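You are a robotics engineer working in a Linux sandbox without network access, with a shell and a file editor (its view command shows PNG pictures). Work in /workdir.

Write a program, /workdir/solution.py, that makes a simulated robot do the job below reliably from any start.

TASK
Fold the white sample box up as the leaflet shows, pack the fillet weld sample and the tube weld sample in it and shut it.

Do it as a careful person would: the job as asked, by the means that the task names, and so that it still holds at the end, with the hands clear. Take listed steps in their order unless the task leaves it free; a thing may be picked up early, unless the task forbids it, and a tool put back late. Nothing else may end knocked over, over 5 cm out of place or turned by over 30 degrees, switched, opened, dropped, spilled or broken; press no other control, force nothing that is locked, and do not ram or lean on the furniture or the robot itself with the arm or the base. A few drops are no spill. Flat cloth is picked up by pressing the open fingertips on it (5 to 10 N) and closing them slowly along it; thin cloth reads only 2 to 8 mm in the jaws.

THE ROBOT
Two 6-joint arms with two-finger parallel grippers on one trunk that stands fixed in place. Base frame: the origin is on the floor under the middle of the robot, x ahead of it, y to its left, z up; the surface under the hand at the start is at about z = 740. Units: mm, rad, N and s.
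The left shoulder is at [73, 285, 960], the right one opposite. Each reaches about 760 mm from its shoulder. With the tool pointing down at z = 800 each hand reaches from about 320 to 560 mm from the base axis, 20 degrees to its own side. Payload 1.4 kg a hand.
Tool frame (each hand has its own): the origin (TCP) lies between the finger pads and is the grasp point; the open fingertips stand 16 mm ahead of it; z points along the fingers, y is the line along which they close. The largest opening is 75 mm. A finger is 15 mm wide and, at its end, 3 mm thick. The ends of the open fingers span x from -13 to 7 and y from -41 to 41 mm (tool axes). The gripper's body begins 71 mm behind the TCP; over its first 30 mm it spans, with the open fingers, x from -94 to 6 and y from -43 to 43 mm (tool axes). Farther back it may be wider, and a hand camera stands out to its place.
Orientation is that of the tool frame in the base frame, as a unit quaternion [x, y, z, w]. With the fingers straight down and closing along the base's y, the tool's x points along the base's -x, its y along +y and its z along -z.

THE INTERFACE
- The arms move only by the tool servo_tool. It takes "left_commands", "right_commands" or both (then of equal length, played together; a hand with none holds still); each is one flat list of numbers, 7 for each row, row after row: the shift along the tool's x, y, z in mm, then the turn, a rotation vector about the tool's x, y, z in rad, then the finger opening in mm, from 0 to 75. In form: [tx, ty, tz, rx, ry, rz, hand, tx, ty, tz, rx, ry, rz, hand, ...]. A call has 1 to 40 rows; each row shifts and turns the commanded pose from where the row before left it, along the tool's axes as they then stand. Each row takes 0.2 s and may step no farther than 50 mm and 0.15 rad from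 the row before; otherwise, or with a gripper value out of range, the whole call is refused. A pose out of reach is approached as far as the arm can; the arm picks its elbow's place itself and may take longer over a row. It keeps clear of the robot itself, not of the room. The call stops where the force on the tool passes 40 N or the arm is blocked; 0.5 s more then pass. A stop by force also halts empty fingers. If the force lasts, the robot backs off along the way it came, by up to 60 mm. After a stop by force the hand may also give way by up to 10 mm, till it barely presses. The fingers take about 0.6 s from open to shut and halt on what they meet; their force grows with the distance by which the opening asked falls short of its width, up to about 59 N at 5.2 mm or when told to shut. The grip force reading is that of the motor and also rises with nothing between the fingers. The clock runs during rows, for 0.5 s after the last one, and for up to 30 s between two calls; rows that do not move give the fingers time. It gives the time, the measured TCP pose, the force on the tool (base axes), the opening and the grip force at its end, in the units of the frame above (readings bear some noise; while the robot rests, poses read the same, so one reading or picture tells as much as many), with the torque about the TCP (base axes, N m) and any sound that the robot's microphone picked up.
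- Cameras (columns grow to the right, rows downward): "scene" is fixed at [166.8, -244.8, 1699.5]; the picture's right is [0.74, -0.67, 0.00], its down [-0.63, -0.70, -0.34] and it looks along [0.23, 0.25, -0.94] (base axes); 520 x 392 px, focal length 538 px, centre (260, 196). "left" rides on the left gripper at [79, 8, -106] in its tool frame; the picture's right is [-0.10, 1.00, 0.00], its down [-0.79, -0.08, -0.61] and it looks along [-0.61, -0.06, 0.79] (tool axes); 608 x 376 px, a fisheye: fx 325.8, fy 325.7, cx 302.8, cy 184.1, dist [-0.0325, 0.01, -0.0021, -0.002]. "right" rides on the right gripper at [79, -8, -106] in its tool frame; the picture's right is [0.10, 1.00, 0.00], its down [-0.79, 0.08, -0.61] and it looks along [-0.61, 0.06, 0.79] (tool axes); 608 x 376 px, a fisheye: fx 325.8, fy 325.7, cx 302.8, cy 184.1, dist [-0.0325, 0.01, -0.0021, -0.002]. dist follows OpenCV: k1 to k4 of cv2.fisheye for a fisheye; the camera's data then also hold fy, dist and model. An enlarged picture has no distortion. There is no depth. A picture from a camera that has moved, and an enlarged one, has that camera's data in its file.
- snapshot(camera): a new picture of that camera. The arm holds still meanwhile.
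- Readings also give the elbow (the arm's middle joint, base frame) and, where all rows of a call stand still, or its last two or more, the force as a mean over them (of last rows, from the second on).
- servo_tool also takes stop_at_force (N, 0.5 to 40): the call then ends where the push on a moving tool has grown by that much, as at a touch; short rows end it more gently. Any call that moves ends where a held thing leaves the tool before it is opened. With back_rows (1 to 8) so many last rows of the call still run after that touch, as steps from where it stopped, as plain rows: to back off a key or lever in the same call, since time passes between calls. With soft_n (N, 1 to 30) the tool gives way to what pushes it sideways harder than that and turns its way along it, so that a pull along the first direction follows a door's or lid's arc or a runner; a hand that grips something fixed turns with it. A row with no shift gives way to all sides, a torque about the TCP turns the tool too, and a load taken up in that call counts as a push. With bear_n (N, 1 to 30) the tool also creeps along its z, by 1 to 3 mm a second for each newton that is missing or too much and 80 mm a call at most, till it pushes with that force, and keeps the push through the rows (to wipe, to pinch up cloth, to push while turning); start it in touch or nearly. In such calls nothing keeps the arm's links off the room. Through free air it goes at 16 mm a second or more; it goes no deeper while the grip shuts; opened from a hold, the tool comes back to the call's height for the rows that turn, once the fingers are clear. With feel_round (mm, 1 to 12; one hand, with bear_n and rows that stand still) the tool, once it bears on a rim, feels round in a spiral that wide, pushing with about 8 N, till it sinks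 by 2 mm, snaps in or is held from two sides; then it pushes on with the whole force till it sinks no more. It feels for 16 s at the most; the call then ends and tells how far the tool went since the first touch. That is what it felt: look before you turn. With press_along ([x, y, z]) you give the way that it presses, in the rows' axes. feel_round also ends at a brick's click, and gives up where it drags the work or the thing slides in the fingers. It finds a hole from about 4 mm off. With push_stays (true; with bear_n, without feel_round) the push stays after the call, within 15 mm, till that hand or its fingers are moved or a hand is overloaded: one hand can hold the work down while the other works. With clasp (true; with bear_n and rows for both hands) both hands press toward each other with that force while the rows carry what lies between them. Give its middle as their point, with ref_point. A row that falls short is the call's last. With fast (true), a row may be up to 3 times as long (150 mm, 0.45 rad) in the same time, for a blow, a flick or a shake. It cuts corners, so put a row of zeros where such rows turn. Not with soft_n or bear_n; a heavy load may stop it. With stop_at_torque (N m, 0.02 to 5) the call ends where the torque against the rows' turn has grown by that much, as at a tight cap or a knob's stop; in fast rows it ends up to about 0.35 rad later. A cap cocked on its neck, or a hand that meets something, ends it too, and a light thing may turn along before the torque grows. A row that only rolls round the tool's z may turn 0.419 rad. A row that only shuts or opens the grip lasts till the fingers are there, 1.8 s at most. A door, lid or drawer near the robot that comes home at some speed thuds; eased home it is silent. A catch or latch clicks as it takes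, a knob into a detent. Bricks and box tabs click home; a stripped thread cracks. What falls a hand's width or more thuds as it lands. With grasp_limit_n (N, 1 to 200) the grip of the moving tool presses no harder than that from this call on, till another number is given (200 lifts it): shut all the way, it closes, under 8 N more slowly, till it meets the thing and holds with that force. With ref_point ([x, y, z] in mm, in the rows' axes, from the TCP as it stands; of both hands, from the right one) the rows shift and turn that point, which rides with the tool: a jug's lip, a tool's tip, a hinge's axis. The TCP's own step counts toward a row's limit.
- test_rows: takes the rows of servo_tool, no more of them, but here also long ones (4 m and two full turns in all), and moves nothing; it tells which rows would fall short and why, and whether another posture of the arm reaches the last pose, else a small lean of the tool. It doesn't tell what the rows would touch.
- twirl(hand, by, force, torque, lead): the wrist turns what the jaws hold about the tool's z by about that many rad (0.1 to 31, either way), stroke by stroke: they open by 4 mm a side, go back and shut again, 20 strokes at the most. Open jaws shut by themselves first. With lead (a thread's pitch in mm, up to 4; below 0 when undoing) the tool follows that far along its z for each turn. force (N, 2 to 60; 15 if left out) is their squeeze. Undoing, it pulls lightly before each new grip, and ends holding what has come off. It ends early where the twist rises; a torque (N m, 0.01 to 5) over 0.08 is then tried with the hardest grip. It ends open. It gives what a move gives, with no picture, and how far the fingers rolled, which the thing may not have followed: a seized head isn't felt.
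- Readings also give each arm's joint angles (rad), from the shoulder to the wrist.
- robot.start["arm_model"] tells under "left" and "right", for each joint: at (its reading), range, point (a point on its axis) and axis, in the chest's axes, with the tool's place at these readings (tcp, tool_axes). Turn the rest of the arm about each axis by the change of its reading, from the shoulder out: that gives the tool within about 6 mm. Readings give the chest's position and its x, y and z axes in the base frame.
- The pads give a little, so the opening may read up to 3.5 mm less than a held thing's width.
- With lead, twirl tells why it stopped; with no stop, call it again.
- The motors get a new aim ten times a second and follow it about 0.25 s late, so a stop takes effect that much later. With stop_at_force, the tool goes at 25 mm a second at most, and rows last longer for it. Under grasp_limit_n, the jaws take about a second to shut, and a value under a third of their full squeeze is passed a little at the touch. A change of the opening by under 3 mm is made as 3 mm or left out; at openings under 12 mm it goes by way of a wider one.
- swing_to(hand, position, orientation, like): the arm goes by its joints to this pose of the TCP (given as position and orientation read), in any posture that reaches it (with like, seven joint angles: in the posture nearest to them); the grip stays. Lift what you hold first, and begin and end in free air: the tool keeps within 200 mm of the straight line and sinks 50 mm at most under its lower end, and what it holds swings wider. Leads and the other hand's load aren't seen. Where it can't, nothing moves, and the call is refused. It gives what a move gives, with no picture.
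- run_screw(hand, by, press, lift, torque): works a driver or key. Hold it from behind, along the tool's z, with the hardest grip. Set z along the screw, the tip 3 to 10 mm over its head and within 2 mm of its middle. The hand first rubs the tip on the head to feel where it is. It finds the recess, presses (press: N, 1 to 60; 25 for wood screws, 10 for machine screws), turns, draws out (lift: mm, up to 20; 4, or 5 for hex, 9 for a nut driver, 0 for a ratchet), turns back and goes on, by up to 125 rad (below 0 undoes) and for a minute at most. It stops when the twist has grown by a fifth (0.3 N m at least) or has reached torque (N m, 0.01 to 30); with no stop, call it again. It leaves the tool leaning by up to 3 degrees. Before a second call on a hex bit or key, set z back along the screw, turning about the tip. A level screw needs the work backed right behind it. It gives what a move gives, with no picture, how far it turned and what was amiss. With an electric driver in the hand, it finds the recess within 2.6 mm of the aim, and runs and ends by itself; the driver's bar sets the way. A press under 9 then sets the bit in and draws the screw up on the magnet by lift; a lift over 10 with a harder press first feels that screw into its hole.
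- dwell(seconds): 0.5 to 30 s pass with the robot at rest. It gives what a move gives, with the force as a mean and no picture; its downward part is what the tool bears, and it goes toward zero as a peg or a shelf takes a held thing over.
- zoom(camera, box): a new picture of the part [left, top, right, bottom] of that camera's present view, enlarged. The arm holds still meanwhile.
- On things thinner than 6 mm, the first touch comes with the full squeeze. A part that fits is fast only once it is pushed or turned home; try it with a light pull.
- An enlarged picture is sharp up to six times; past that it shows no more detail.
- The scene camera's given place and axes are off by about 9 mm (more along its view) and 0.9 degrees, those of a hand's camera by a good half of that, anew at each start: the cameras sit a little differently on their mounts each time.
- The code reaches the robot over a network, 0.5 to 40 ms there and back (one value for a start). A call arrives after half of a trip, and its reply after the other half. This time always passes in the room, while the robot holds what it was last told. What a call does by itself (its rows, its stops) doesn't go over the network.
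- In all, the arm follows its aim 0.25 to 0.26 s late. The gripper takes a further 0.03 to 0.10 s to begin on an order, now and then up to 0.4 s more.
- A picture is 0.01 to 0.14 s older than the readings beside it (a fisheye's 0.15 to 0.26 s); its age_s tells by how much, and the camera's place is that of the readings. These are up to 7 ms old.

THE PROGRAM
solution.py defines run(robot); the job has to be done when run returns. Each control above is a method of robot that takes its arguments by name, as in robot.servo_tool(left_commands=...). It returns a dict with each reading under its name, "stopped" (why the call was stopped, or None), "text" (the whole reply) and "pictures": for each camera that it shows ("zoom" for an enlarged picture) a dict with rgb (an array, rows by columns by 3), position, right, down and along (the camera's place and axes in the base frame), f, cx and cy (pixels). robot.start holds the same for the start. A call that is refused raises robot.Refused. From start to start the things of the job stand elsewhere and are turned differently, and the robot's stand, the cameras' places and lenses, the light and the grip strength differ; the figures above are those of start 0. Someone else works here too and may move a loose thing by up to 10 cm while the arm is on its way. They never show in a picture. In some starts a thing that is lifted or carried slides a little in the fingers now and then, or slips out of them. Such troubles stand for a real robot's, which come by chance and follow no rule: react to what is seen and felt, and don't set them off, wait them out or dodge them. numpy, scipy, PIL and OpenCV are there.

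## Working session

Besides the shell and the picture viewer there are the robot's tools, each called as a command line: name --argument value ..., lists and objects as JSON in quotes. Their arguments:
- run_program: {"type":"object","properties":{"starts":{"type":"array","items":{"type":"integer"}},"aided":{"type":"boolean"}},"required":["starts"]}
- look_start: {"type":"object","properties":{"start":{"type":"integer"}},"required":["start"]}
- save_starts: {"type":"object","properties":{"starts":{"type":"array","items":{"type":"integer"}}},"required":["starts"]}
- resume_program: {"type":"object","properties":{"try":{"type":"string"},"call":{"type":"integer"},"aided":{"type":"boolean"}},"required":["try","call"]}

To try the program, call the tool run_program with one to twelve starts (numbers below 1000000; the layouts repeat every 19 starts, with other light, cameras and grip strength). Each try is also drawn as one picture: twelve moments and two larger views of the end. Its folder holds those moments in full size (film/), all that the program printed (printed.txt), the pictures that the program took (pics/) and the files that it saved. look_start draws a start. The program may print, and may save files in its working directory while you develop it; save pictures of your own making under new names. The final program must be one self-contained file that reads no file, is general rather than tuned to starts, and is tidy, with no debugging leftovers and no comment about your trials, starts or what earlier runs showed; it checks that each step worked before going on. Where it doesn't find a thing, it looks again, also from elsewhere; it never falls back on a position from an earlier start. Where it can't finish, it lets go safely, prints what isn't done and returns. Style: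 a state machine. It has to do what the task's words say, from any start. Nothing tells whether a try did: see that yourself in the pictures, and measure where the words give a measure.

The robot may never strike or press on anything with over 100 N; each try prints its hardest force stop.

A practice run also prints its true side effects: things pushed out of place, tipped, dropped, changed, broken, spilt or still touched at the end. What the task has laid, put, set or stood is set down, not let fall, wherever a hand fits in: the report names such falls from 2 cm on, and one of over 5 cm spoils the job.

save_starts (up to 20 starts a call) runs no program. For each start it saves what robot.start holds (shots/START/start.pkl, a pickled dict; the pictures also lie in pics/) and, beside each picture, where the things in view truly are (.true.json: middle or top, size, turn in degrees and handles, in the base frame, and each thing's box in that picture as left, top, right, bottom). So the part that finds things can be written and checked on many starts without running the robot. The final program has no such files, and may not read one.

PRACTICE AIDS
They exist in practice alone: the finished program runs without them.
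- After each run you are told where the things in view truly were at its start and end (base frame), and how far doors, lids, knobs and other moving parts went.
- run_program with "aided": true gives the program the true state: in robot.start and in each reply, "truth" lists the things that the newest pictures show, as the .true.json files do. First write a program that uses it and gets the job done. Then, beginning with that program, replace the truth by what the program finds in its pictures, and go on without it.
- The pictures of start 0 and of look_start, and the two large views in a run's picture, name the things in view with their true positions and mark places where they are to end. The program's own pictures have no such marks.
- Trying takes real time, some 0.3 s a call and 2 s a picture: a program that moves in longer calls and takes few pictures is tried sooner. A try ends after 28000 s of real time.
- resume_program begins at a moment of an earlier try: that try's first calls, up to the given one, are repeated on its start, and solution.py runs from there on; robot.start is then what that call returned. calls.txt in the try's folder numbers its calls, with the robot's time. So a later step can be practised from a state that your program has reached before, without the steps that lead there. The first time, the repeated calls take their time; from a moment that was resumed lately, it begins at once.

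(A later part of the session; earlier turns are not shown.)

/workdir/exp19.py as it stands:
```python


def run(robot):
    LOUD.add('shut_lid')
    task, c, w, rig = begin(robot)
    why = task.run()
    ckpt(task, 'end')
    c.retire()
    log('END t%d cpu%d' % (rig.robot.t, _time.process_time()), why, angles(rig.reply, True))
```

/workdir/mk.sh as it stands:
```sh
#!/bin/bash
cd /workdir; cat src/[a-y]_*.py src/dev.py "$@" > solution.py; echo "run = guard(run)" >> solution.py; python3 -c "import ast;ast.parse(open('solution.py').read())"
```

```bash
cd /workdir; awk '/STATE 507/{p=1} p&&n++<32' runs/101_start21/log.txt | cut -c1-260; echo; awk '/STATE 556/{p=1} p&&n++<26' runs/101_start33/log.txt | cut -c1-260
```

```text
STATE 507 t908 cpu144 fold wing-
 SHUNT [ 400. -105.    0.]
  look 513 r 0.89/246 err [-3  1  0] 
  look 518 r 0.85/262 err [-4  0  0] 
  -> box=397,-101,741,1,0
  look 523 l 0.98/99 err [-4  0  0] 
  look 528 r 0.97/103 err [-4  2  0] 
 job 529 r z[  2   0 -10] x[ -2 -10   0] hold [ 40 280] z[ -2  -3 -10] 
   !! call 543 servo_tool stopped in row 3 (right hand): the arm was blocked (hand on something outside); the commanded pose is now the measured one :: stopped in row 3 (right hand): the arm was blocked (hand on something outside); the commanded pose is now th
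 TROUBLE 543 the right hand was stopped at its work: stopped in row 3 (right hand): the arm was blocked (hand on something outside); the commanded pose is now the measured one
  look 551 r 0.85/208 err [-1  2  0] 
  = w-=2 box=397,-101,741,1,0 | est 
STATE 551 t996 cpu167 fold wing-
  look 554 l 0.98/95 err [-3  1  0] 
  look 559 r 0.97/104 err [-3  3  0] 
 job 560 r z[  2   0 -10] x[ -2 -10   0] hold [ 40 280] z[ -2  -3 -10] 
   under: w-=7 box=397,-101,742,1,0 | rise [ 1 -3 -3] w-=58 | top [-2 -3  0]  w-=172
  look 583 r 0.97/127 err [-4  3  0] 
  = w-=92 | est w-=91
STATE 583 t1038 cpu169 fold flap
  look 591 r 0.93/301 err [-4  3  0] 
  look 596 l 0.84/160 err [-3  2  0] 
 job 597 l z[  0  -2 -10] x[-10   2   0] hold [-35 180] z[ -2   3 -10] 
   under: fl=12 | rise [ 2 -9  4] fl=71 | top [  1 -11   0]  fl=141
  look 617 l 0.87/181 err [-1  2  0] 
  = fl=72 | est fl=72
STATE 617 t1086 cpu171 raise_lid
  look 623 r 0.96/100 err [-3  0  0] 
  look 628 l 0.82/244 err [-3  1  0] 
 job 629 l z[ 0 -6 -8] x[-10   0   0] hold [  0 -78] z[ 0  5 -8] 
   under: F=90 L=3 box=397,-101,741,1,0 | rise   | top [ 0 -3  1]  L=13
  look 641 l 0.74/218 err [-4 -3  0] L+8 

STATE 556 t1024 cpu136 fold wing-
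 SHUNT [ 502.9 -152.4   23.4]
  look 562 r 0.85/220 err [-4  6  0] T+3 I-3 
  look 567 r 0.88/156 err [-3  5  0] T+4 I-3 
  -> S-=91 box=497,-152,741,26,0
  look 572 l 0.85/199 err [-5  6  0] T+3 I-3 
  look 577 r 0.98/101 err [-5  6  0] T+3 I-3 
 job 578 r z[  2   0 -10] x[ -2 -10   0] hold [ 15 280] z[-3 -5 -8] 
   !! call 590 servo_tool stopped in row 3 (right hand): the arm was blocked (hand on something outside); the commanded pose is now the measured one :: head pan, tilt: [-0.045, 1.122] | stopped in row 3 (right hand): the arm was blocked (hand on something outs
 TROUBLE 590 the right hand was stopped at its work: stopped in row 3 (right hand): the arm was blocked (hand on something outside); the commanded pose is now the measured one
  look 598 r 0.92/204 err [-3  3  1] T+3 I-3 
  =  | est 
STATE 598 t1114 cpu159 fold wing-
 SHUNT [ 523.7 -168.9   34.7]
  look 603 r 0.69/155 err [-5  5  1] T+3 I-3 
  look 608 r 0.70/210 err [-5  2  0] T+3 I-3 
  -> S-=89 box=529,-165,741,35,0
  look 613 l 0.81/221 err [-6  4  0] T+3 I-3 
  look 618 r 0.89/133 err [-6  6  0] T+3 I-3 
 job 619 r z[  2   0 -10] x[ 2 10  0] hold [ 15 280] z[  0  -3 -10] 
   under: w-=10 box=529,-165,742,35,0 | rise [-4  0  0] w-=53 box=529,-165,741,35,0 | top [5 1 0]  w-=172
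  look 642 r 0.94/128 err [-5  6  0] T+3 I-3 
  = w-=90 | est w-=90
STATE 642 t1195 cpu181 fold flap
  look 650 r 0.88/160 err [-5  7  0] T+3 I-3 
  look 655 l 0.96/112 err [-4  7  0] T+3 I-3 
```

```bash
cd /workdir && ./mk.sh exp19.py && cat sm.sh
```

```text
#!/bin/bash
# short summary of the last N runs: states on one line, troubles
cd /workdir
for r in $(ls -dt runs/*|head -${1:-1}|sort); do echo "## $r"; grep "^STATE\|TROUBLE\|!! call\|^END\|SHUNT\|DRAG\|Error" $r/log.txt | grep -v "left the tool" | python3 -c "
import sys,re
out=''
for l in sys.stdin:
    l=l.strip()
    if l.startswith('STATE'):
        p=l.split(); out+=' %s:%s'%(p[1],' '.join(p[4:]).replace('fold_side ','').replace('turn_ear ','t.').replace('squash_ear ','q.').replace('back ear','be').replace('front ear','fe').replace('fold ','').replace('_front','').replace('_lid',''))
    elif 'SHUNT' in l: out+='>'
    elif 'DRAG' in l: out+='~'
    elif 'click' in l: out+='(click)'
    else: out+='\n   '+re.sub(r'::.*stopped in.*','',l).replace('servo_tool ','')[:150]+'\n'
print(out.replace('\n\n','\n'))"; done
```

run_program --starts '[20,22,23,25,26,27,31,35,36,37]' --aided true

```text
start 20: the program ran to its end; ended at 1059 s after 578 calls; force stops 0; side effects: none; picture: runs/106_start20/film.png
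truly, at the start (base frame, mm): white sample box middle [375.0, 14.0, 741.0], turned 35.0 degrees; fillet weld sample middle [452.0, -250.0, 749.0], turned 143.0 degrees; white sample box inside top [374.0, 16.0, 743.0], turned 35.0 degrees; tube weld sample middle [317.0, -239.0, 751.0], turned -115.0 degrees; white sample box left back ear middle [227.0, 41.0, 741.0], turned to 0.0 degrees (shut 90.0, open 0.0); white sample box left side middle [289.0, -47.0, 741.0], turned to -0.0 degrees (shut 90.0, open 0.0); white sample box back wall middle [311.0, 105.0, 741.0], turned to -0.0 degrees (shut 90.0, open 0.0); white sample box left lid wing middle [171.0, 139.0, 741.0], turned to 0.0 degrees (shut 90.0, open 0.0); white sample box left front ear middle [351.0, -134.0, 741.0], turned to -0.0 degrees (shut 90.0, open 0.0); white sample box lid middle [249.0, 191.0, 741.0], turned to 0.0 degrees (shut 90.0, open 0.0); white sample box front wall middle [439.0, -76.0, 741.0], turned to -0.0 degrees (shut 90.0, open 0.0); white sample box right back ear middle [398.0, 163.0, 741.0], turned to 0.0 degrees (shut 90.0, open 0.0); white sample box right side middle [461.0, 76.0, 741.0], turned to -0.0 degrees (shut 90.0, open 0.0); white sample box wall top middle [458.0, -102.0, 741.0], turned to -0.0 degrees (shut 90.0, open 0.0); white sample box right lid wing middle [324.0, 248.0, 741.0], turned to 0.0 degrees (shut 90.0, open 0.0); white sample box inner wall middle [476.0, -128.0, 741.0], turned to -0.0 degrees (shut 90.0, open 0.0)
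truly, at the end (base frame, mm): white sample box wall top middle [403.0, -221.0, 800.0], turned to 83.2 degrees (shut 90.0, open 0.0); white sample box front wall middle [403.0, -224.0, 771.0], turned to 89.6 degrees (shut 90.0, open 0.0); white sample box inner wall middle [403.0, -217.0, 772.0], turned to 96.0 degrees (shut 90.0, open 0.0); white sample box lid flap middle [403.0, -212.0, 769.0], turned to 85.3 degrees (shut 90.0, open 0.0); white sample box left side middle [326.0, -143.0, 771.0], turned to 90.2 degrees (shut 90.0, open 0.0); white sample box left lid wing middle [331.0, -138.0, 774.0], turned to 89.9 degrees (shut 90.0, open 0.0); white sample box lid middle [403.0, -135.0, 796.0], turned to 94.5 degrees (shut 90.0, open 0.0); white sample box right side middle [478.0, -142.0, 771.0], turned to 91.3 degrees (shut 90.0, open 0.0); small ball finial middle [416.0, 570.0, 760.0], turned -90.0 degrees; white sample box back wall middle [402.0, -60.0, 771.0], turned to 88.0 degrees (shut 90.0, open 0.0); small ball finial middle [481.0, 605.0, 760.0], turned -90.0 degrees
truly, parts that move: white sample box left back ear turns from 90 (shut) to 0 (open) degrees: 0 at the start, -53.7 to 172 on the way, 89.5 at the end; white sample box left side turns from 90 (shut) to 0 (open) degrees: -0 at the start, -0 to 153.5 on the way, 90.2 at the end; white sample box back wall turns from 90 (shut) to 0 (open) degrees: -0 at the start, -1 to 90.5 on the way, 88 at the end; white sample box left lid wing turns from 90 (shut) to 0 (open) degrees: 0 at the start, 0 to 172 on the way, 89.9 at the end; white sample box left front ear turns from 90 (shut) to 0 (open) degrees: -0 at the start, -44.7 to 172 on the way, 89.6 at the end; white sample box lid turns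 from 90 (shut) to 0 (open) degrees: 0 at the start, -1.1 to 94.5 on the way, 94.5 at the end; white sample box front wall turns from 90 (shut) to 0 (open) degrees: -0 at the start, -0.4 to 90.6 on the way, 89.6 at the end; white sample box right back ear turns from 90 (shut) to 0 (open) degrees: 0 at the start, -76.1 to 172 on the way, 89.5 at the end

start 22: the program ran to its end; ended at 1057 s after 626 calls; force stops 0; side effects: none; picture: runs/106_start22/film.png
truly, at the start (base frame, mm): white sample box middle [408.0, 189.0, 741.0], turned 11.0 degrees; fillet weld sample middle [671.0, 43.0, 749.0], turned 39.0 degrees; white sample box inside top [408.0, 190.0, 743.0], turned 11.0 degrees; tube weld sample middle [470.0, -90.0, 751.0], turned 3.0 degrees; white sample box back wall middle [387.0, 297.0, 741.0], turned to -0.0 degrees (shut 90.0, open 0.0); white sample box left back ear middle [284.0, 274.0, 741.0], turned to 0.0 degrees (shut 90.0, open 0.0); white sample box lid middle [367.0, 401.0, 741.0], turned to 0.0 degrees (shut 90.0, open 0.0); white sample box right back ear middle [491.0, 314.0, 741.0], turned to 0.0 degrees (shut 90.0, open 0.0); white sample box left side middle [304.0, 169.0, 741.0], turned to -0.0 degrees (shut 90.0, open 0.0); white sample box left lid wing middle [274.0, 386.0, 741.0], turned to 0.0 degrees (shut 90.0, open 0.0); white sample box right side middle [512.0, 209.0, 741.0], turned to -0.0 degrees (shut 90.0, open 0.0); white sample box right lid wing middle [459.0, 422.0, 741.0], turned to 0.0 degrees (shut 90.0, open 0.0); white sample box left front ear middle [325.0, 63.0, 741.0], turned to -0.0 degrees (shut 90.0, open 0.0); white sample box inner wall middle [441.0, 17.0, 741.0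], turned to -0.0 degrees (shut 90.0, open 0.0); white sample box wall top middle [435.0, 48.0, 741.0], turned to -0.0 degrees (shut 90.0, open 0.0); white sample box front wall middle [429.0, 80.0, 741.0], turned to -0.0 degrees (shut 90.0, open 0.0)
truly, at the end (base frame, mm): white sample box middle [389.0, -131.0, 741.0], turned 1.0 degrees; white sample box wall top middle [390.0, -209.0, 800.0], turned to 81.8 degrees (shut 90.0, open 0.0); white sample box front wall middle [390.0, -213.0, 771.0], turned to 89.6 degrees (shut 90.0, open 0.0); white sample box lid flap middle [390.0, -201.0, 777.0], turned to 88.3 degrees (shut 90.0, open 0.0); white sample box inner wall middle [390.0, -205.0, 772.0], turned to 97.4 degrees (shut 90.0, open 0.0); white sample box left lid wing middle [317.0, -128.0, 778.0], turned to 90.8 degrees (shut 90.0, open 0.0); white sample box left side middle [312.0, -132.0, 771.0], turned to 89.2 degrees (shut 90.0, open 0.0); white sample box lid middle [389.0, -124.0, 800.0], turned to 91.5 degrees (shut 90.0, open 0.0); white sample box right side middle [466.0, -130.0, 771.0], turned to 89.2 degrees (shut 90.0, open 0.0); white sample box left back ear middle [340.0, -53.0, 771.0], turned to 90.8 degrees (shut 90.0, open 0.0); white sample box back wall middle [388.0, -48.0, 771.0], turned to 87.9 degrees (shut 90.0, open 0.0); large ball finial middle [446.0, 670.0, 766.0], turned -90.0 degrees; small ball finial middle [516.0, 670.0, 760.0], turned -90.0 degrees
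truly, parts that move: white sample box back wall turns from 90 (shut) to 0 (open) degrees: -0 at the start, -0.5 to 90.5 on the way, 87.9 at the end; white sample box left back ear turns from 90 (shut) to 0 (open) degrees: 0 at the start, -36 to 172 on the way, 90.8 at the end; white sample box lid turns from 90 (shut) to 0 (open) degrees: 0 at the start, -0.6 to 91.5 on the way, 91.5 at the end; white sample box right back ear turns from 90 (shut) to 0 (open) degrees: 0 at the start, -33.4 to 172 on the way, 90.9 at the end; white sample box left side turns from 90 (shut) to 0 (open) degrees: -0 at the start, -0 to 151.1 on the way, 89.2 at the end; white sample box left lid wing turns from 90 (shut) to 0 (open) degrees: 0 at the start, 0 to 172 on the way, 90.8 at the end; white sample box right side turns from 90 (shut) to 0 (open) degrees: -0 at the start, -0 to 149.8 on the way, 89.2 at the end; white sample box right lid wing turns from 90 (shut) to 0 (open) degrees: 0 at the start, 0 to 172 on the way, 90.3 at the end

start 23: the program ran to its end; ended at 1176 s after 671 calls; force stops 1, the hardest at 40 N; side effects: none; picture: runs/106_start23/film.png
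truly, at the start (base frame, mm): white sample box middle [310.0, 110.0, 741.0], turned -33.0 degrees; fillet weld sample middle [454.0, -66.0, 749.0], turned -171.0 degrees; white sample box inside top [311.0, 111.0, 743.0], turned -33.0 degrees; tube weld sample middle [575.0, -176.0, 751.0], turned -52.0 degrees; white sample box right front ear middle [341.0, -38.0, 741.0], turned to -0.0 degrees (shut 90.0, open 0.0); white sample box inner wall middle [215.0, -38.0, 741.0], turned to -0.0 degrees (shut 90.0, open 0.0); white sample box wall top middle [233.0, -11.0, 741.0], turned to -0.0 degrees (shut 90.0, open 0.0); white sample box back wall middle [369.0, 203.0, 741.0], turned to -0.0 degrees (shut 90.0, open 0.0); white sample box front wall middle [250.0, 17.0, 741.0], turned to -0.0 degrees (shut 90.0, open 0.0); white sample box left back ear middle [279.0, 258.0, 741.0], turned to 0.0 degrees (shut 90.0, open 0.0); white sample box lid middle [426.0, 292.0, 741.0], turned to 0.0 degrees (shut 90.0, open 0.0); white sample box right side middle [399.0, 53.0, 741.0], turned to -0.0 degrees (shut 90.0, open 0.0); white sample box left side middle [221.0, 167.0, 741.0], turned to -0.0 degrees (shut 90.0, open 0.0); white sample box right back ear middle [457.0, 144.0, 741.0], turned to 0.0 degrees (shut 90.0, open 0.0); white sample box left lid wing middle [349.0, 346.0, 741.0], turned to 0.0 degrees (shut 90.0, open 0.0); white sample box right lid wing middle [508.0, 244.0, 741.0], turned to 0.0 degrees (shut 90.0, open 0.0)
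truly, at the end (base frame, mm): white sample box wall top middle [383.0, -214.0, 800.0], turned to 84.7 degrees (shut 90.0, open 0.0); white sample box front wall middle [383.0, -218.0, 771.0], turned to 89.5 degrees (shut 90.0, open 0.0); white sample box inner wall middle [383.0, -211.0, 771.0], turned to 94.6 degrees (shut 90.0, open 0.0); white sample box lid flap middle [383.0, -206.0, 769.0], turned to 85.3 degrees (shut 90.0, open 0.0); white sample box left side middle [306.0, -137.0, 771.0], turned to 91.3 degrees (shut 90.0, open 0.0); white sample box left lid wing middle [310.0, -133.0, 774.0], turned to 90.4 degrees (shut 90.0, open 0.0); white sample box lid middle [381.0, -129.0, 796.0], turned to 94.5 degrees (shut 90.0, open 0.0); white sample box right side middle [458.0, -134.0, 771.0], turned to 90.9 degrees (shut 90.0, open 0.0); white sample box back wall middle [380.0, -53.0, 771.0], turned to 88.0 degrees (shut 90.0, open 0.0); large ball finial middle [396.0, 670.0, 766.0], turned -90.0 degrees; small ball finial middle [466.0, 670.0, 760.0], turned -90.0 degrees
truly, parts that move: white sample box right front ear turns from 90 (shut) to 0 (open) degrees: -0 at the start, -77 to 172 on the way, 89.6 at the end; white sample box inner wall turns from 90 (shut) to 0 (open) degrees: -0 at the start, -0 to 113.4 on the way, 94.6 at the end; white sample box wall top turns from 90 (shut) to 0 (open) degrees: -0 at the start, -0.3 to 98.2 on the way, 84.7 at the end; white sample box back wall turns from 90 (shut) to 0 (open) degrees: -0 at the start, -1.2 to 90.5 on the way, 88 at the end; white sample box front wall turns from 90 (shut) to 0 (open) degrees: -0 at the start, -0.3 to 90.5 on the way, 89.5 at the end; white sample box left back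 ear turns from 90 (shut) to 0 (open) degrees: 0 at the start, -34.1 to 172 on the way, 90.2 at the end; white sample box lid turns from 90 (shut) to 0 (open) degrees: 0 at the start, -0.6 to 94.5 on the way, 94.5 at the end; white sample box right side turns from 90 (shut) to 0 (open) degrees: -0 at the start, -0 to 161.6 on the way, 90.9 at the end

start 25: the program ran to its end; ended at 1293 s after 708 calls; force stops 0; side effects: none; picture: runs/106_start25/film.png
truly, at the start (base frame, mm): white sample box middle [429.0, -124.0, 741.0], turned -33.0 degrees; fillet weld sample middle [257.0, -386.0, 749.0], turned -132.0 degrees; white sample box inside top [430.0, -122.0, 743.0], turned -33.0 degrees; tube weld sample middle [350.0, -452.0, 751.0], turned -60.0 degrees; white sample box left lid wing middle [468.0, 112.0, 741.0], turned to 0.0 degrees (shut 90.0, open 0.0); white sample box left back ear middle [398.0, 24.0, 741.0], turned to 0.0 degrees (shut 90.0, open 0.0); white sample box lid flap middle [600.0, 143.0, 741.0], turned to 0.0 degrees (shut 90.0, open 0.0); white sample box inner wall middle [334.0, -271.0, 741.0], turned to -0.0 degrees (shut 90.0, open 0.0); white sample box lid middle [545.0, 58.0, 741.0], turned to 0.0 degrees (shut 90.0, open 0.0); white sample box wall top middle [352.0, -244.0, 741.0], turned to -0.0 degrees (shut 90.0, open 0.0)
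truly, at the end (base frame, mm): white sample box middle [439.0, -175.0, 741.0], turned -2.0 degrees; white sample box wall top middle [437.0, -253.0, 800.0], turned to 82.3 degrees (shut 90.0, open 0.0); white sample box front wall middle [437.0, -257.0, 771.0], turned to 89.6 degrees (shut 90.0, open 0.0); white sample box inner wall middle [437.0, -249.0, 772.0], turned to 96.9 degrees (shut 90.0, open 0.0); white sample box left side middle [363.0, -173.0, 771.0], turned to 91.3 degrees (shut 90.0, open 0.0); white sample box lid flap middle [437.0, -245.0, 769.0], turned to 85.4 degrees (shut 90.0, open 0.0); white sample box left lid wing middle [367.0, -168.0, 774.0], turned to 90.0 degrees (shut 90.0, open 0.0); white sample box lid middle [439.0, -168.0, 796.0], turned to 94.5 degrees (shut 90.0, open 0.0); white sample box right side middle [515.0, -177.0, 771.0], turned to 91.0 degrees (shut 90.0, open 0.0); white sample box back wall middle [441.0, -92.0, 771.0], turned to 88.0 degrees (shut 90.0, open 0.0); leaflet middle [668.0, -362.0, 873.0], turned -148.0 degrees
truly, parts that move: white sample box left lid wing turns from 90 (shut) to 0 (open) degrees: 0 at the start, 0 to 172 on the way, 90 at the end; white sample box left back ear turns from 90 (shut) to 0 (open) degrees: 0 at the start, -34.7 to 172 on the way, 90.2 at the end; white sample box lid flap turns from 90 (shut) to 0 (open) degrees: 0 at the start, 0 to 145.4 on the way, 85.4 at the end; white sample box inner wall turns from 90 (shut) to 0 (open) degrees: -0 at the start, -0 to 110.6 on the way, 96.9 at the end; white sample box lid turns from 90 (shut) to 0 (open) degrees: 0 at the start, -0.1 to 94.5 on the way, 94.5 at the end; white sample box wall top turns from 90 (shut) to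 0 (open) degrees: -0 at the start, -0.2 to 97.7 on the way, 82.3 at the end; white sample box front wall turns from 90 (shut) to 0 (open) degrees: -0 at the start, -0 to 90.5 on the way, 89.6 at the end; white sample box left front ear turns from 90 (shut) to 0 (open) degrees: -0 at the start, -41.4 to 172 on the way, 89.6 at the end

start 26: the program ran to its end; ended at 244 s after 162 calls; force stops 0; side effects: none; picture: runs/106_start26/film.png
truly, at the start (base frame, mm): white sample box middle [388.0, 127.0, 741.0], turned -6.0 degrees; fillet weld sample middle [502.0, -119.0, 749.0], turned -79.0 degrees; white sample box inside top [388.0, 129.0, 743.0], turned -6.0 degrees; tube weld sample middle [623.0, -99.0, 751.0], turned 14.0 degrees; white sample box inner wall middle [371.0, -47.0, 741.0], turned to -0.0 degrees (shut 90.0, open 0.0); white sample box wall top middle [374.0, -16.0, 741.0], turned to -0.0 degrees (shut 90.0, open 0.0); white sample box front wall middle [377.0, 17.0, 741.0], turned to -0.0 degrees (shut 90.0, open 0.0); white sample box left front ear middle [272.0, 30.0, 741.0], turned to -0.0 degrees (shut 90.0, open 0.0); white sample box left side middle [283.0, 137.0, 741.0], turned to -0.0 degrees (shut 90.0, open 0.0); white sample box right front ear middle [482.0, 9.0, 741.0], turned to -0.0 degrees (shut 90.0, open 0.0); white sample box left back ear middle [294.0, 244.0, 741.0], turned to 0.0 degrees (shut 90.0, open 0.0); white sample box back wall middle [399.0, 237.0, 741.0], turned to -0.0 degrees (shut 90.0, open 0.0); white sample box right side middle [493.0, 116.0, 741.0], turned to -0.0 degrees (shut 90.0, open 0.0); white sample box left lid wing middle [316.0, 355.0, 741.0], turned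 to 0.0 degrees (shut 90.0, open 0.0); white sample box right back ear middle [504.0, 223.0, 741.0], turned to 0.0 degrees (shut 90.0, open 0.0); white sample box lid middle [410.0, 342.0, 741.0], turned to 0.0 degrees (shut 90.0, open 0.0)
truly, at the end (base frame, mm): white sample box middle [380.0, 134.0, 742.0], turned 1.0 degrees; fillet weld sample middle [502.0, -119.0, 749.0], turned -79.0 degrees; white sample box inside top [380.0, 136.0, 743.0], turned 1.0 degrees; tube weld sample middle [623.0, -99.0, 751.0], turned 14.0 degrees; white sample box left lid wing middle [283.0, 352.0, 742.0], turned to 0.0 degrees (shut 90.0, open 0.0); white sample box lid middle [377.0, 350.0, 741.0], turned to 0.0 degrees (shut 90.0, open 0.0); white sample box left back ear middle [273.0, 240.0, 742.0], turned to 0.0 degrees (shut 90.0, open 0.0); white sample box back wall middle [379.0, 245.0, 741.0], turned to -0.0 degrees (shut 90.0, open 0.0); white sample box lid flap middle [375.0, 451.0, 741.0], turned to 0.0 degrees (shut 90.0, open 0.0); white sample box right lid wing middle [471.0, 355.0, 742.0], turned to 0.0 degrees (shut 90.0, open 0.0); white sample box left side middle [275.0, 133.0, 742.0], turned to 0.0 degrees (shut 90.0, open 0.0); white sample box right back ear middle [484.0, 243.0, 742.0], turned to 0.0 degrees (shut 90.0, open 0.0); white sample box right side middle [486.0, 136.0, 742.0], turned to -0.0 degrees (shut 90.0, open 0.0); white sample box left front ear middle [276.0, 25.0, 742.0], turned to 0.0 degrees (shut 90.0, open 0.0); white sample box inner wall middle [383.0, -41.0, 742.0], turned to -0.0 degrees (shut 90.0, open 0.0); white sample box front wall middle [382.0, 23.0, 742.0], turned to 0.0 degrees (shut 90.0, open 0.0)
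truly, parts that move: white sample box inner wall turns from 90 (shut) to 0 (open) degrees: -0 at the start, -0 to -0 on the way, -0 at the end; white sample box wall top turns from 90 (shut) to 0 (open) degrees: -0 at the start, -0 to -0 on the way, -0 at the end; white sample box front wall turns from 90 (shut) to 0 (open) degrees: -0 at the start, -0 to -0 on the way, 0 at the end; white sample box left front ear turns from 90 (shut) to 0 (open) degrees: -0 at the start, -0 to -0 on the way, 0 at the end; white sample box left side turns from 90 (shut) to 0 (open) degrees: -0 at the start, -0 to -0 on the way, 0 at the end; white sample box right front ear turns from 90 (shut) to 0 (open) degrees: -0 at the start, -0 to -0 on the way, 0 at the end; white sample box left back ear turns from 90 (shut) to 0 (open) degrees: 0 at the start, 0 to 0 on the way, 0 at the end; white sample box back wall turns from 90 (shut) to 0 (open) degrees: -0 at the start, -0 to -0 on the way, -0 at the end

start 27: the program ran to its end; ended at 1373 s after 744 calls; force stops 0; side effects: none; picture: runs/106_start27/film.png
truly, at the start (base frame, mm): white sample box middle [446.0, 154.0, 741.0], turned -10.0 degrees; fillet weld sample middle [326.0, -121.0, 749.0], turned 7.0 degrees; white sample box inside top [446.0, 156.0, 743.0], turned -10.0 degrees; tube weld sample middle [582.0, -92.0, 751.0], turned -48.0 degrees; white sample box left side middle [341.0, 172.0, 741.0], turned to -0.0 degrees (shut 90.0, open 0.0); white sample box left back ear middle [360.0, 278.0, 741.0], turned to 0.0 degrees (shut 90.0, open 0.0); white sample box left front ear middle [323.0, 66.0, 741.0], turned to -0.0 degrees (shut 90.0, open 0.0); white sample box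 back wall middle [465.0, 263.0, 741.0], turned to -0.0 degrees (shut 90.0, open 0.0); white sample box front wall middle [427.0, 45.0, 741.0], turned to -0.0 degrees (shut 90.0, open 0.0); white sample box wall top middle [421.0, 13.0, 741.0], turned to -0.0 degrees (shut 90.0, open 0.0); white sample box inner wall middle [415.0, -18.0, 741.0], turned to -0.0 degrees (shut 90.0, open 0.0); white sample box left lid wing middle [390.0, 387.0, 741.0], turned to 0.0 degrees (shut 90.0, open 0.0); white sample box right side middle [550.0, 136.0, 741.0], turned to -0.0 degrees (shut 90.0, open 0.0); white sample box lid middle [483.0, 367.0, 741.0], turned to 0.0 degrees (shut 90.0, open 0.0); white sample box right back ear middle [568.0, 242.0, 741.0], turned to 0.0 degrees (shut 90.0, open 0.0); white sample box right front ear middle [531.0, 30.0, 741.0], turned to -0.0 degrees (shut 90.0, open 0.0)
truly, at the end (base frame, mm): white sample box wall top middle [414.0, -222.0, 800.0], turned to 78.7 degrees (shut 90.0, open 0.0); white sample box front wall middle [415.0, -226.0, 771.0], turned to 89.6 degrees (shut 90.0, open 0.0); white sample box inner wall middle [414.0, -219.0, 772.0], turned to 100.5 degrees (shut 90.0, open 0.0); white sample box lid flap middle [414.0, -214.0, 771.0], turned to 86.3 degrees (shut 90.0, open 0.0); white sample box left side middle [335.0, -147.0, 771.0], turned to 89.6 degrees (shut 90.0, open 0.0); white sample box left lid wing middle [339.0, -142.0, 775.0], turned to 89.6 degrees (shut 90.0, open 0.0); white sample box lid middle [412.0, -137.0, 797.0], turned to 93.6 degrees (shut 90.0, open 0.0); white sample box right side middle [488.0, -141.0, 771.0], turned to 89.6 degrees (shut 90.0, open 0.0); white sample box left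 back ear middle [362.0, -68.0, 771.0], turned to 90.1 degrees (shut 90.0, open 0.0); white sample box back wall middle [409.0, -61.0, 771.0], turned to 88.0 degrees (shut 90.0, open 0.0); large ball finial middle [446.0, 620.0, 766.0], turned -90.0 degrees; small ball finial middle [516.0, 620.0, 760.0], turned -90.0 degrees; large ball finial middle [446.0, 690.0, 766.0], turned -90.0 degrees
truly, parts that move: white sample box left side turns from 90 (shut) to 0 (open) degrees: -0 at the start, -0 to 150.4 on the way, 89.6 at the end; white sample box left back ear turns from 90 (shut) to 0 (open) degrees: 0 at the start, -33.5 to 172 on the way, 90.1 at the end; white sample box left front ear turns from 90 (shut) to 0 (open) degrees: -0 at the start, -42.5 to 172 on the way, 89.6 at the end; white sample box back wall turns from 90 (shut) to 0 (open) degrees: -0 at the start, -1 to 90.5 on the way, 88 at the end; white sample box front wall turns from 90 (shut) to 0 (open) degrees: -0 at the start, -0 to 90.6 on the way, 89.6 at the end; white sample box wall top turns from 90 (shut) to 0 (open) degrees: -0 at the start, -0.2 to 80.7 on the way, 78.7 at the end; white sample box inner wall turns from 90 (shut) to 0 (open) degrees: -0 at the start, -0 to 110.8 on the way, 100.5 at the end; white sample box left lid wing turns from 90 (shut) to 0 (open) degrees: 0 at the start, 0 to 172 on the way, 89.6 at the end

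start 31: the program ran to its end; ended at 1101 s after 619 calls; force stops 0; side effects: none; picture: runs/106_start31/film.png
truly, at the start (base frame, mm): white sample box middle [295.0, 54.0, 741.0], turned 19.0 degrees; fillet weld sample middle [500.0, -217.0, 749.0], turned 67.0 degrees; white sample box inside top [294.0, 56.0, 743.0], turned 19.0 degrees; tube weld sample middle [545.0, -108.0, 751.0], turned -10.0 degrees; white sample box inner wall middle [353.0, -111.0, 741.0], turned to -0.0 degrees (shut 90.0, open 0.0); white sample box wall top middle [342.0, -81.0, 741.0], turned to -0.0 degrees (shut 90.0, open 0.0); white sample box front wall middle [331.0, -50.0, 741.0], turned to -0.0 degrees (shut 90.0, open 0.0); white sample box left front ear middle [231.0, -82.0, 741.0], turned to -0.0 degrees (shut 90.0, open 0.0); white sample box back wall middle [259.0, 159.0, 741.0], turned to -0.0 degrees (shut 90.0, open 0.0); white sample box right front ear middle [430.0, -12.0, 741.0], turned to -0.0 degrees (shut 90.0, open 0.0); white sample box left back ear middle [160.0, 121.0, 741.0], turned to 0.0 degrees (shut 90.0, open 0.0); white sample box left side middle [195.0, 20.0, 741.0], turned to -0.0 degrees (shut 90.0, open 0.0); white sample box right back ear middle [359.0, 191.0, 741.0], turned to 0.0 degrees (shut 90.0, open 0.0); white sample box right side middle [395.0, 89.0, 741.0], turned to -0.0 degrees (shut 90.0, open 0.0); white sample box lid middle [224.0, 259.0, 741.0], turned to -0.0 degrees (shut 90.0, open 0.0); white sample box left lid wing middle [134.0, 231.0, 741.0], turned to 0.0 degrees (shut 90.0, open 0.0)
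truly, at the end (base frame, mm): white sample box wall top middle [410.0, -252.0, 800.0], turned to 81.3 degrees (shut 90.0, open 0.0); white sample box front wall middle [410.0, -256.0, 771.0], turned to 89.6 degrees (shut 90.0, open 0.0); white sample box inner wall middle [410.0, -248.0, 772.0], turned to 97.9 degrees (shut 90.0, open 0.0); white sample box lid flap middle [410.0, -244.0, 769.0], turned to 85.3 degrees (shut 90.0, open 0.0); white sample box left side middle [333.0, -175.0, 771.0], turned to 90.1 degrees (shut 90.0, open 0.0); white sample box left lid wing middle [337.0, -170.0, 774.0], turned to 89.9 degrees (shut 90.0, open 0.0); white sample box lid middle [409.0, -167.0, 796.0], turned to 94.5 degrees (shut 90.0, open 0.0); white sample box right side middle [486.0, -173.0, 771.0], turned to 90.4 degrees (shut 90.0, open 0.0); large ball finial middle [396.0, 570.0, 766.0], turned -90.0 degrees; white sample box back wall middle [409.0, -91.0, 771.0], turned to 88.0 degrees (shut 90.0, open 0.0); small ball finial middle [466.0, 570.0, 760.0], turned -90.0 degrees; large ball finial middle [396.0, 640.0, 766.0], turned -90.0 degrees; small ball finial middle [466.0, 640.0, 760.0], turned -90.0 degrees; small ball finial middle [531.0, 605.0, 760.0], turned -90.0 degrees
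truly, parts that move: white sample box inner wall turns from 90 (shut) to 0 (open) degrees: -0 at the start, -0 to 114.2 on the way, 97.9 at the end; white sample box wall top turns from 90 (shut) to 0 (open) degrees: -0 at the start, -0.2 to 97.8 on the way, 81.3 at the end; white sample box front wall turns from 90 (shut) to 0 (open) degrees: -0 at the start, -0.8 to 90.5 on the way, 89.6 at the end; white sample box left front ear turns from 90 (shut) to 0 (open) degrees: -0 at the start, -44 to 172 on the way, 89.6 at the end; white sample box back wall turns from 90 (shut) to 0 (open) degrees: -0 at the start, -0.4 to 90.5 on the way, 88 at the end; white sample box right front ear turns from 90 (shut) to 0 (open) degrees: -0 at the start, -76.6 to 172 on the way, 89.6 at the end; white sample box left back ear turns from 90 (shut) to 0 (open) degrees: 0 at the start, -35.3 to 172 on the way, 89.5 at the end; white sample box left side turns from 90 (shut) to 0 (open) degrees: -0 at the start, -0 to 150.8 on the way, 90.1 at the end

start 35: the program ran to its end; ended at 1130 s after 654 calls; force stops 0; side effects: none; picture: runs/106_start35/film.png
truly, at the start (base frame, mm): white sample box middle [273.0, 34.0, 741.0], turned 1.0 degrees; fillet weld sample middle [423.0, -137.0, 749.0], turned 90.0 degrees; white sample box inside top [273.0, 35.0, 743.0], turned 1.0 degrees; tube weld sample middle [556.0, -212.0, 751.0], turned 86.0 degrees; white sample box inner wall middle [276.0, -142.0, 741.0], turned to -0.0 degrees (shut 90.0, open 0.0); white sample box wall top middle [276.0, -110.0, 741.0], turned to -0.0 degrees (shut 90.0, open 0.0); white sample box right front ear middle [381.0, -72.0, 741.0], turned to -0.0 degrees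 (shut 90.0, open 0.0); white sample box back wall middle [271.0, 144.0, 741.0], turned to -0.0 degrees (shut 90.0, open 0.0); white sample box left side middle [168.0, 32.0, 741.0], turned to -0.0 degrees (shut 90.0, open 0.0); white sample box front wall middle [275.0, -77.0, 741.0], turned to -0.0 degrees (shut 90.0, open 0.0); white sample box left back ear middle [166.0, 139.0, 741.0], turned to 0.0 degrees (shut 90.0, open 0.0); white sample box right side middle [379.0, 35.0, 741.0], turned to -0.0 degrees (shut 90.0, open 0.0); white sample box right back ear middle [377.0, 143.0, 741.0], turned to 0.0 degrees (shut 90.0, open 0.0); white sample box lid middle [270.0, 250.0, 741.0], turned to 0.0 degrees (shut 90.0, open 0.0); white sample box left front ear middle [170.0, -76.0, 741.0], turned to -0.0 degrees (shut 90.0, open 0.0); white sample box left lid wing middle [175.0, 252.0, 741.0], turned to 0.0 degrees (shut 90.0, open 0.0)
truly, at the end (base frame, mm): white sample box wall top middle [386.0, -189.0, 800.0], turned to 83.9 degrees (shut 90.0, open 0.0); white sample box front wall middle [386.0, -192.0, 771.0], turned to 89.5 degrees (shut 90.0, open 0.0); white sample box lid flap middle [386.0, -181.0, 777.0], turned to 88.3 degrees (shut 90.0, open 0.0); white sample box inner wall middle [386.0, -185.0, 772.0], turned to 95.3 degrees (shut 90.0, open 0.0); white sample box left lid wing middle [314.0, -106.0, 778.0], turned to 90.5 degrees (shut 90.0, open 0.0); white sample box left side middle [309.0, -110.0, 771.0], turned to 89.3 degrees (shut 90.0, open 0.0); white sample box lid middle [386.0, -103.0, 801.0], turned to 91.4 degrees (shut 90.0, open 0.0); white sample box right side middle [463.0, -111.0, 771.0], turned to 89.3 degrees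 (shut 90.0, open 0.0); white sample box left back ear middle [339.0, -32.0, 771.0], turned to 89.5 degrees (shut 90.0, open 0.0); large ball finial middle [396.0, 620.0, 766.0], turned -90.0 degrees; white sample box back wall middle [387.0, -28.0, 771.0], turned to 87.8 degrees (shut 90.0, open 0.0); small ball finial middle [466.0, 620.0, 760.0], turned -90.0 degrees; large ball finial middle [396.0, 690.0, 766.0], turned -90.0 degrees; small ball finial middle [466.0, 690.0, 760.0], turned -90.0 degrees
truly, parts that move: white sample box inner wall turns from 90 (shut) to 0 (open) degrees: -0 at the start, -0 to 112.8 on the way, 95.3 at the end; white sample box wall top turns from 90 (shut) to 0 (open) degrees: -0 at the start, -0.3 to 97.4 on the way, 83.9 at the end; white sample box right front ear turns from 90 (shut) to 0 (open) degrees: -0 at the start, -23.2 to 172 on the way, 89.6 at the end; white sample box back wall turns from 90 (shut) to 0 (open) degrees: -0 at the start, -1.8 to 90.5 on the way, 87.8 at the end; white sample box left side turns from 90 (shut) to 0 (open) degrees: -0 at the start, -0 to 150.2 on the way, 89.3 at the end; white sample box front wall turns from 90 (shut) to 0 (open) degrees: -0 at the start, -0 to 90.5 on the way, 89.5 at the end; white sample box left back ear turns from 90 (shut) to 0 (open) degrees: 0 at the start, -32.4 to 172 on the way, 89.5 at the end; white sample box right side turns from 90 (shut) to 0 (open) degrees: -0 at the start, -0 to 144.8 on the way, 89.3 at the end

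start 36: the program ran to its end; ended at 1008 s after 573 calls; force stops 0; side effects: none; picture: runs/106_start36/film.png
truly, at the start (base frame, mm): white sample box middle [407.0, 29.0, 741.0], turned -34.0 degrees; fillet weld sample middle [578.0, -155.0, 749.0], turned 5.0 degrees; white sample box inside top [408.0, 31.0, 743.0], turned -34.0 degrees; tube weld sample middle [533.0, -257.0, 751.0], turned -30.0 degrees; white sample box inner wall middle [309.0, -116.0, 741.0], turned to -0.0 degrees (shut 90.0, open 0.0); white sample box wall top middle [327.0, -89.0, 741.0], turned to -0.0 degrees (shut 90.0, open 0.0); white sample box right front ear middle [434.0, -119.0, 741.0], turned to -0.0 degrees (shut 90.0, open 0.0); white sample box front wall middle [345.0, -63.0, 741.0], turned to -0.0 degrees (shut 90.0, open 0.0); large ball finial middle [446.0, 520.0, 766.0], turned -90.0 degrees; large ball finial middle [446.0, 590.0, 766.0], turned -90.0 degrees; white sample box left front ear middle [259.0, -1.0, 741.0], turned to -0.0 degrees (shut 90.0, open 0.0); small ball finial middle [516.0, 520.0, 760.0], turned -90.0 degrees; white sample box left lid wing middle [451.0, 264.0, 741.0], turned to 0.0 degrees (shut 90.0, open 0.0); white sample box right side middle [495.0, -30.0, 741.0], turned to -0.0 degrees (shut 90.0, open 0.0); small ball finial middle [516.0, 590.0, 760.0], turned -90.0 degrees; white sample box left back ear middle [379.0, 178.0, 741.0], turned to 0.0 degrees (shut 90.0, open 0.0)
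truly, at the end (base frame, mm): white sample box middle [373.0, -62.0, 741.0], turned 0.0 degrees; white sample box wall top middle [372.0, -141.0, 800.0], turned to 82.0 degrees (shut 90.0, open 0.0); white sample box front wall middle [372.0, -144.0, 771.0], turned to 89.6 degrees (shut 90.0, open 0.0); white sample box inner wall middle [373.0, -137.0, 772.0], turned to 97.2 degrees (shut 90.0, open 0.0); white sample box lid flap middle [373.0, -132.0, 774.0], turned to 87.4 degrees (shut 90.0, open 0.0); large ball finial middle [446.0, 520.0, 766.0], turned -90.0 degrees; white sample box left side middle [296.0, -61.0, 771.0], turned to 89.3 degrees (shut 90.0, open 0.0); white sample box left lid wing middle [301.0, -58.0, 776.0], turned to 90.1 degrees (shut 90.0, open 0.0); white sample box lid middle [373.0, -55.0, 799.0], turned to 92.5 degrees (shut 90.0, open 0.0); small ball finial middle [516.0, 520.0, 760.0], turned -90.0 degrees; large ball finial middle [446.0, 590.0, 766.0], turned -90.0 degrees; white sample box right side middle [450.0, -63.0, 771.0], turned to 89.4 degrees (shut 90.0, open 0.0); white sample box left back ear middle [326.0, 17.0, 771.0], turned to 89.7 degrees (shut 90.0, open 0.0); white sample box back wall middle [374.0, 21.0, 771.0], turned to 88.0 degrees (shut 90.0, open 0.0); small ball finial middle [516.0, 590.0, 760.0], turned -90.0 degrees; small ball finial middle [581.0, 555.0, 760.0], turned -90.0 degrees
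truly, parts that move: white sample box inner wall turns from 90 (shut) to 0 (open) degrees: -0 at the start, -0 to 108.9 on the way, 97.2 at the end; white sample box wall top turns from 90 (shut) to 0 (open) degrees: -0 at the start, -0.2 to 97.1 on the way, 82 at the end; white sample box right front ear turns from 90 (shut) to 0 (open) degrees: -0 at the start, -77.3 to 172 on the way, 89.6 at the end; white sample box front wall turns from 90 (shut) to 0 (open) degrees: -0 at the start, -1.3 to 90.5 on the way, 89.6 at the end; white sample box left front ear turns from 90 (shut) to 0 (open) degrees: -0 at the start, -44.5 to 172 on the way, 89.6 at the end; white sample box left lid wing turns from 90 (shut) to 0 (open) degrees: 0 at the start, 0 to 172 on the way, 90.1 at the end; white sample box right side turns from 90 (shut) to 0 (open) degrees: -0 at the start, -0 to 161 on the way, 89.4 at the end; white sample box left back ear turns from 90 (shut) to 0 (open) degrees: 0 at the start, -35.7 to 172 on the way, 89.7 at the end

start 37: the program ran to its end; ended at 1150 s after 641 calls; force stops 1, the hardest at 40 N; side effects: none; picture: runs/106_start37/film.png
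truly, at the start (base frame, mm): white sample box middle [331.0, 35.0, 741.0], turned 31.0 degrees; fillet weld sample middle [466.0, -269.0, 749.0], turned -62.0 degrees; white sample box inside top [330.0, 37.0, 743.0], turned 31.0 degrees; tube weld sample middle [259.0, -338.0, 751.0], turned -129.0 degrees; white sample box back wall middle [275.0, 130.0, 741.0], turned to -0.0 degrees (shut 90.0, open 0.0); white sample box left side middle [240.0, -19.0, 741.0], turned to -0.0 degrees (shut 90.0, open 0.0); white sample box left back ear middle [186.0, 74.0, 741.0], turned to 0.0 degrees (shut 90.0, open 0.0); white sample box right side middle [422.0, 89.0, 741.0], turned to -0.0 degrees (shut 90.0, open 0.0); white sample box right back ear middle [367.0, 182.0, 741.0], turned to 0.0 degrees (shut 90.0, open 0.0); white sample box front wall middle [388.0, -60.0, 741.0], turned to -0.0 degrees (shut 90.0, open 0.0); white sample box left front ear middle [295.0, -111.0, 741.0], turned to -0.0 degrees (shut 90.0, open 0.0); white sample box lid middle [221.0, 221.0, 741.0], turned to 0.0 degrees (shut 90.0, open 0.0); white sample box left lid wing middle [138.0, 176.0, 741.0], turned to 0.0 degrees (shut 90.0, open 0.0); white sample box wall top middle [404.0, -88.0, 741.0], turned to -0.0 degrees (shut 90.0, open 0.0); white sample box inner wall middle [421.0, -115.0, 741.0], turned to -0.0 degrees (shut 90.0, open 0.0); white sample box right front ear middle [477.0, -4.0, 741.0], turned to -0.0 degrees (shut 90.0, open 0.0)
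truly, at the end (base frame, mm): white sample box wall top middle [412.0, -262.0, 800.0], turned to 82.0 degrees (shut 90.0, open 0.0); white sample box front wall middle [412.0, -265.0, 771.0], turned to 89.6 degrees (shut 90.0, open 0.0); white sample box inner wall middle [412.0, -258.0, 772.0], turned to 97.3 degrees (shut 90.0, open 0.0); white sample box lid flap middle [412.0, -253.0, 769.0], turned to 85.3 degrees (shut 90.0, open 0.0); white sample box left side middle [337.0, -182.0, 771.0], turned to 90.3 degrees (shut 90.0, open 0.0); white sample box left lid wing middle [341.0, -178.0, 774.0], turned to 90.5 degrees (shut 90.0, open 0.0); white sample box lid middle [413.0, -176.0, 796.0], turned to 94.5 degrees (shut 90.0, open 0.0); large ball finial middle [346.0, 520.0, 766.0], turned -90.0 degrees; small ball finial middle [416.0, 520.0, 760.0], turned -90.0 degrees; white sample box right side middle [489.0, -184.0, 771.0], turned to 91.2 degrees (shut 90.0, open 0.0); white sample box back wall middle [414.0, -101.0, 771.0], turned to 88.0 degrees (shut 90.0, open 0.0); large ball finial middle [346.0, 590.0, 766.0], turned -90.0 degrees; small ball finial middle [416.0, 590.0, 760.0], turned -90.0 degrees; small ball finial middle [481.0, 555.0, 760.0], turned -90.0 degrees
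truly, parts that move: white sample box back wall turns from 90 (shut) to 0 (open) degrees: -0 at the start, -0.6 to 90.5 on the way, 88 at the end; white sample box left side turns from 90 (shut) to 0 (open) degrees: -0 at the start, -0 to 149.9 on the way, 90.3 at the end; white sample box left back ear turns from 90 (shut) to 0 (open) degrees: 0 at the start, -40.4 to 172 on the way, 89.5 at the end; white sample box right side turns from 90 (shut) to 0 (open) degrees: -0 at the start, -0 to 160.8 on the way, 91.2 at the end; white sample box right back ear turns from 90 (shut) to 0 (open) degrees: 0 at the start, -76.9 to 172 on the way, 89.8 at the end; white sample box front wall turns from 90 (shut) to 0 (open) degrees: -0 at the start, -0 to 90.5 on the way, 89.6 at the end; white sample box left front ear turns from 90 (shut) to 0 (open) degrees: -0 at the start, -32.3 to 172 on the way, 89.6 at the end; white sample box lid turns from 90 (shut) to 0 (open) degrees: 0 at the start, -0.6 to 94.5 on the way, 94.5 at the end
```

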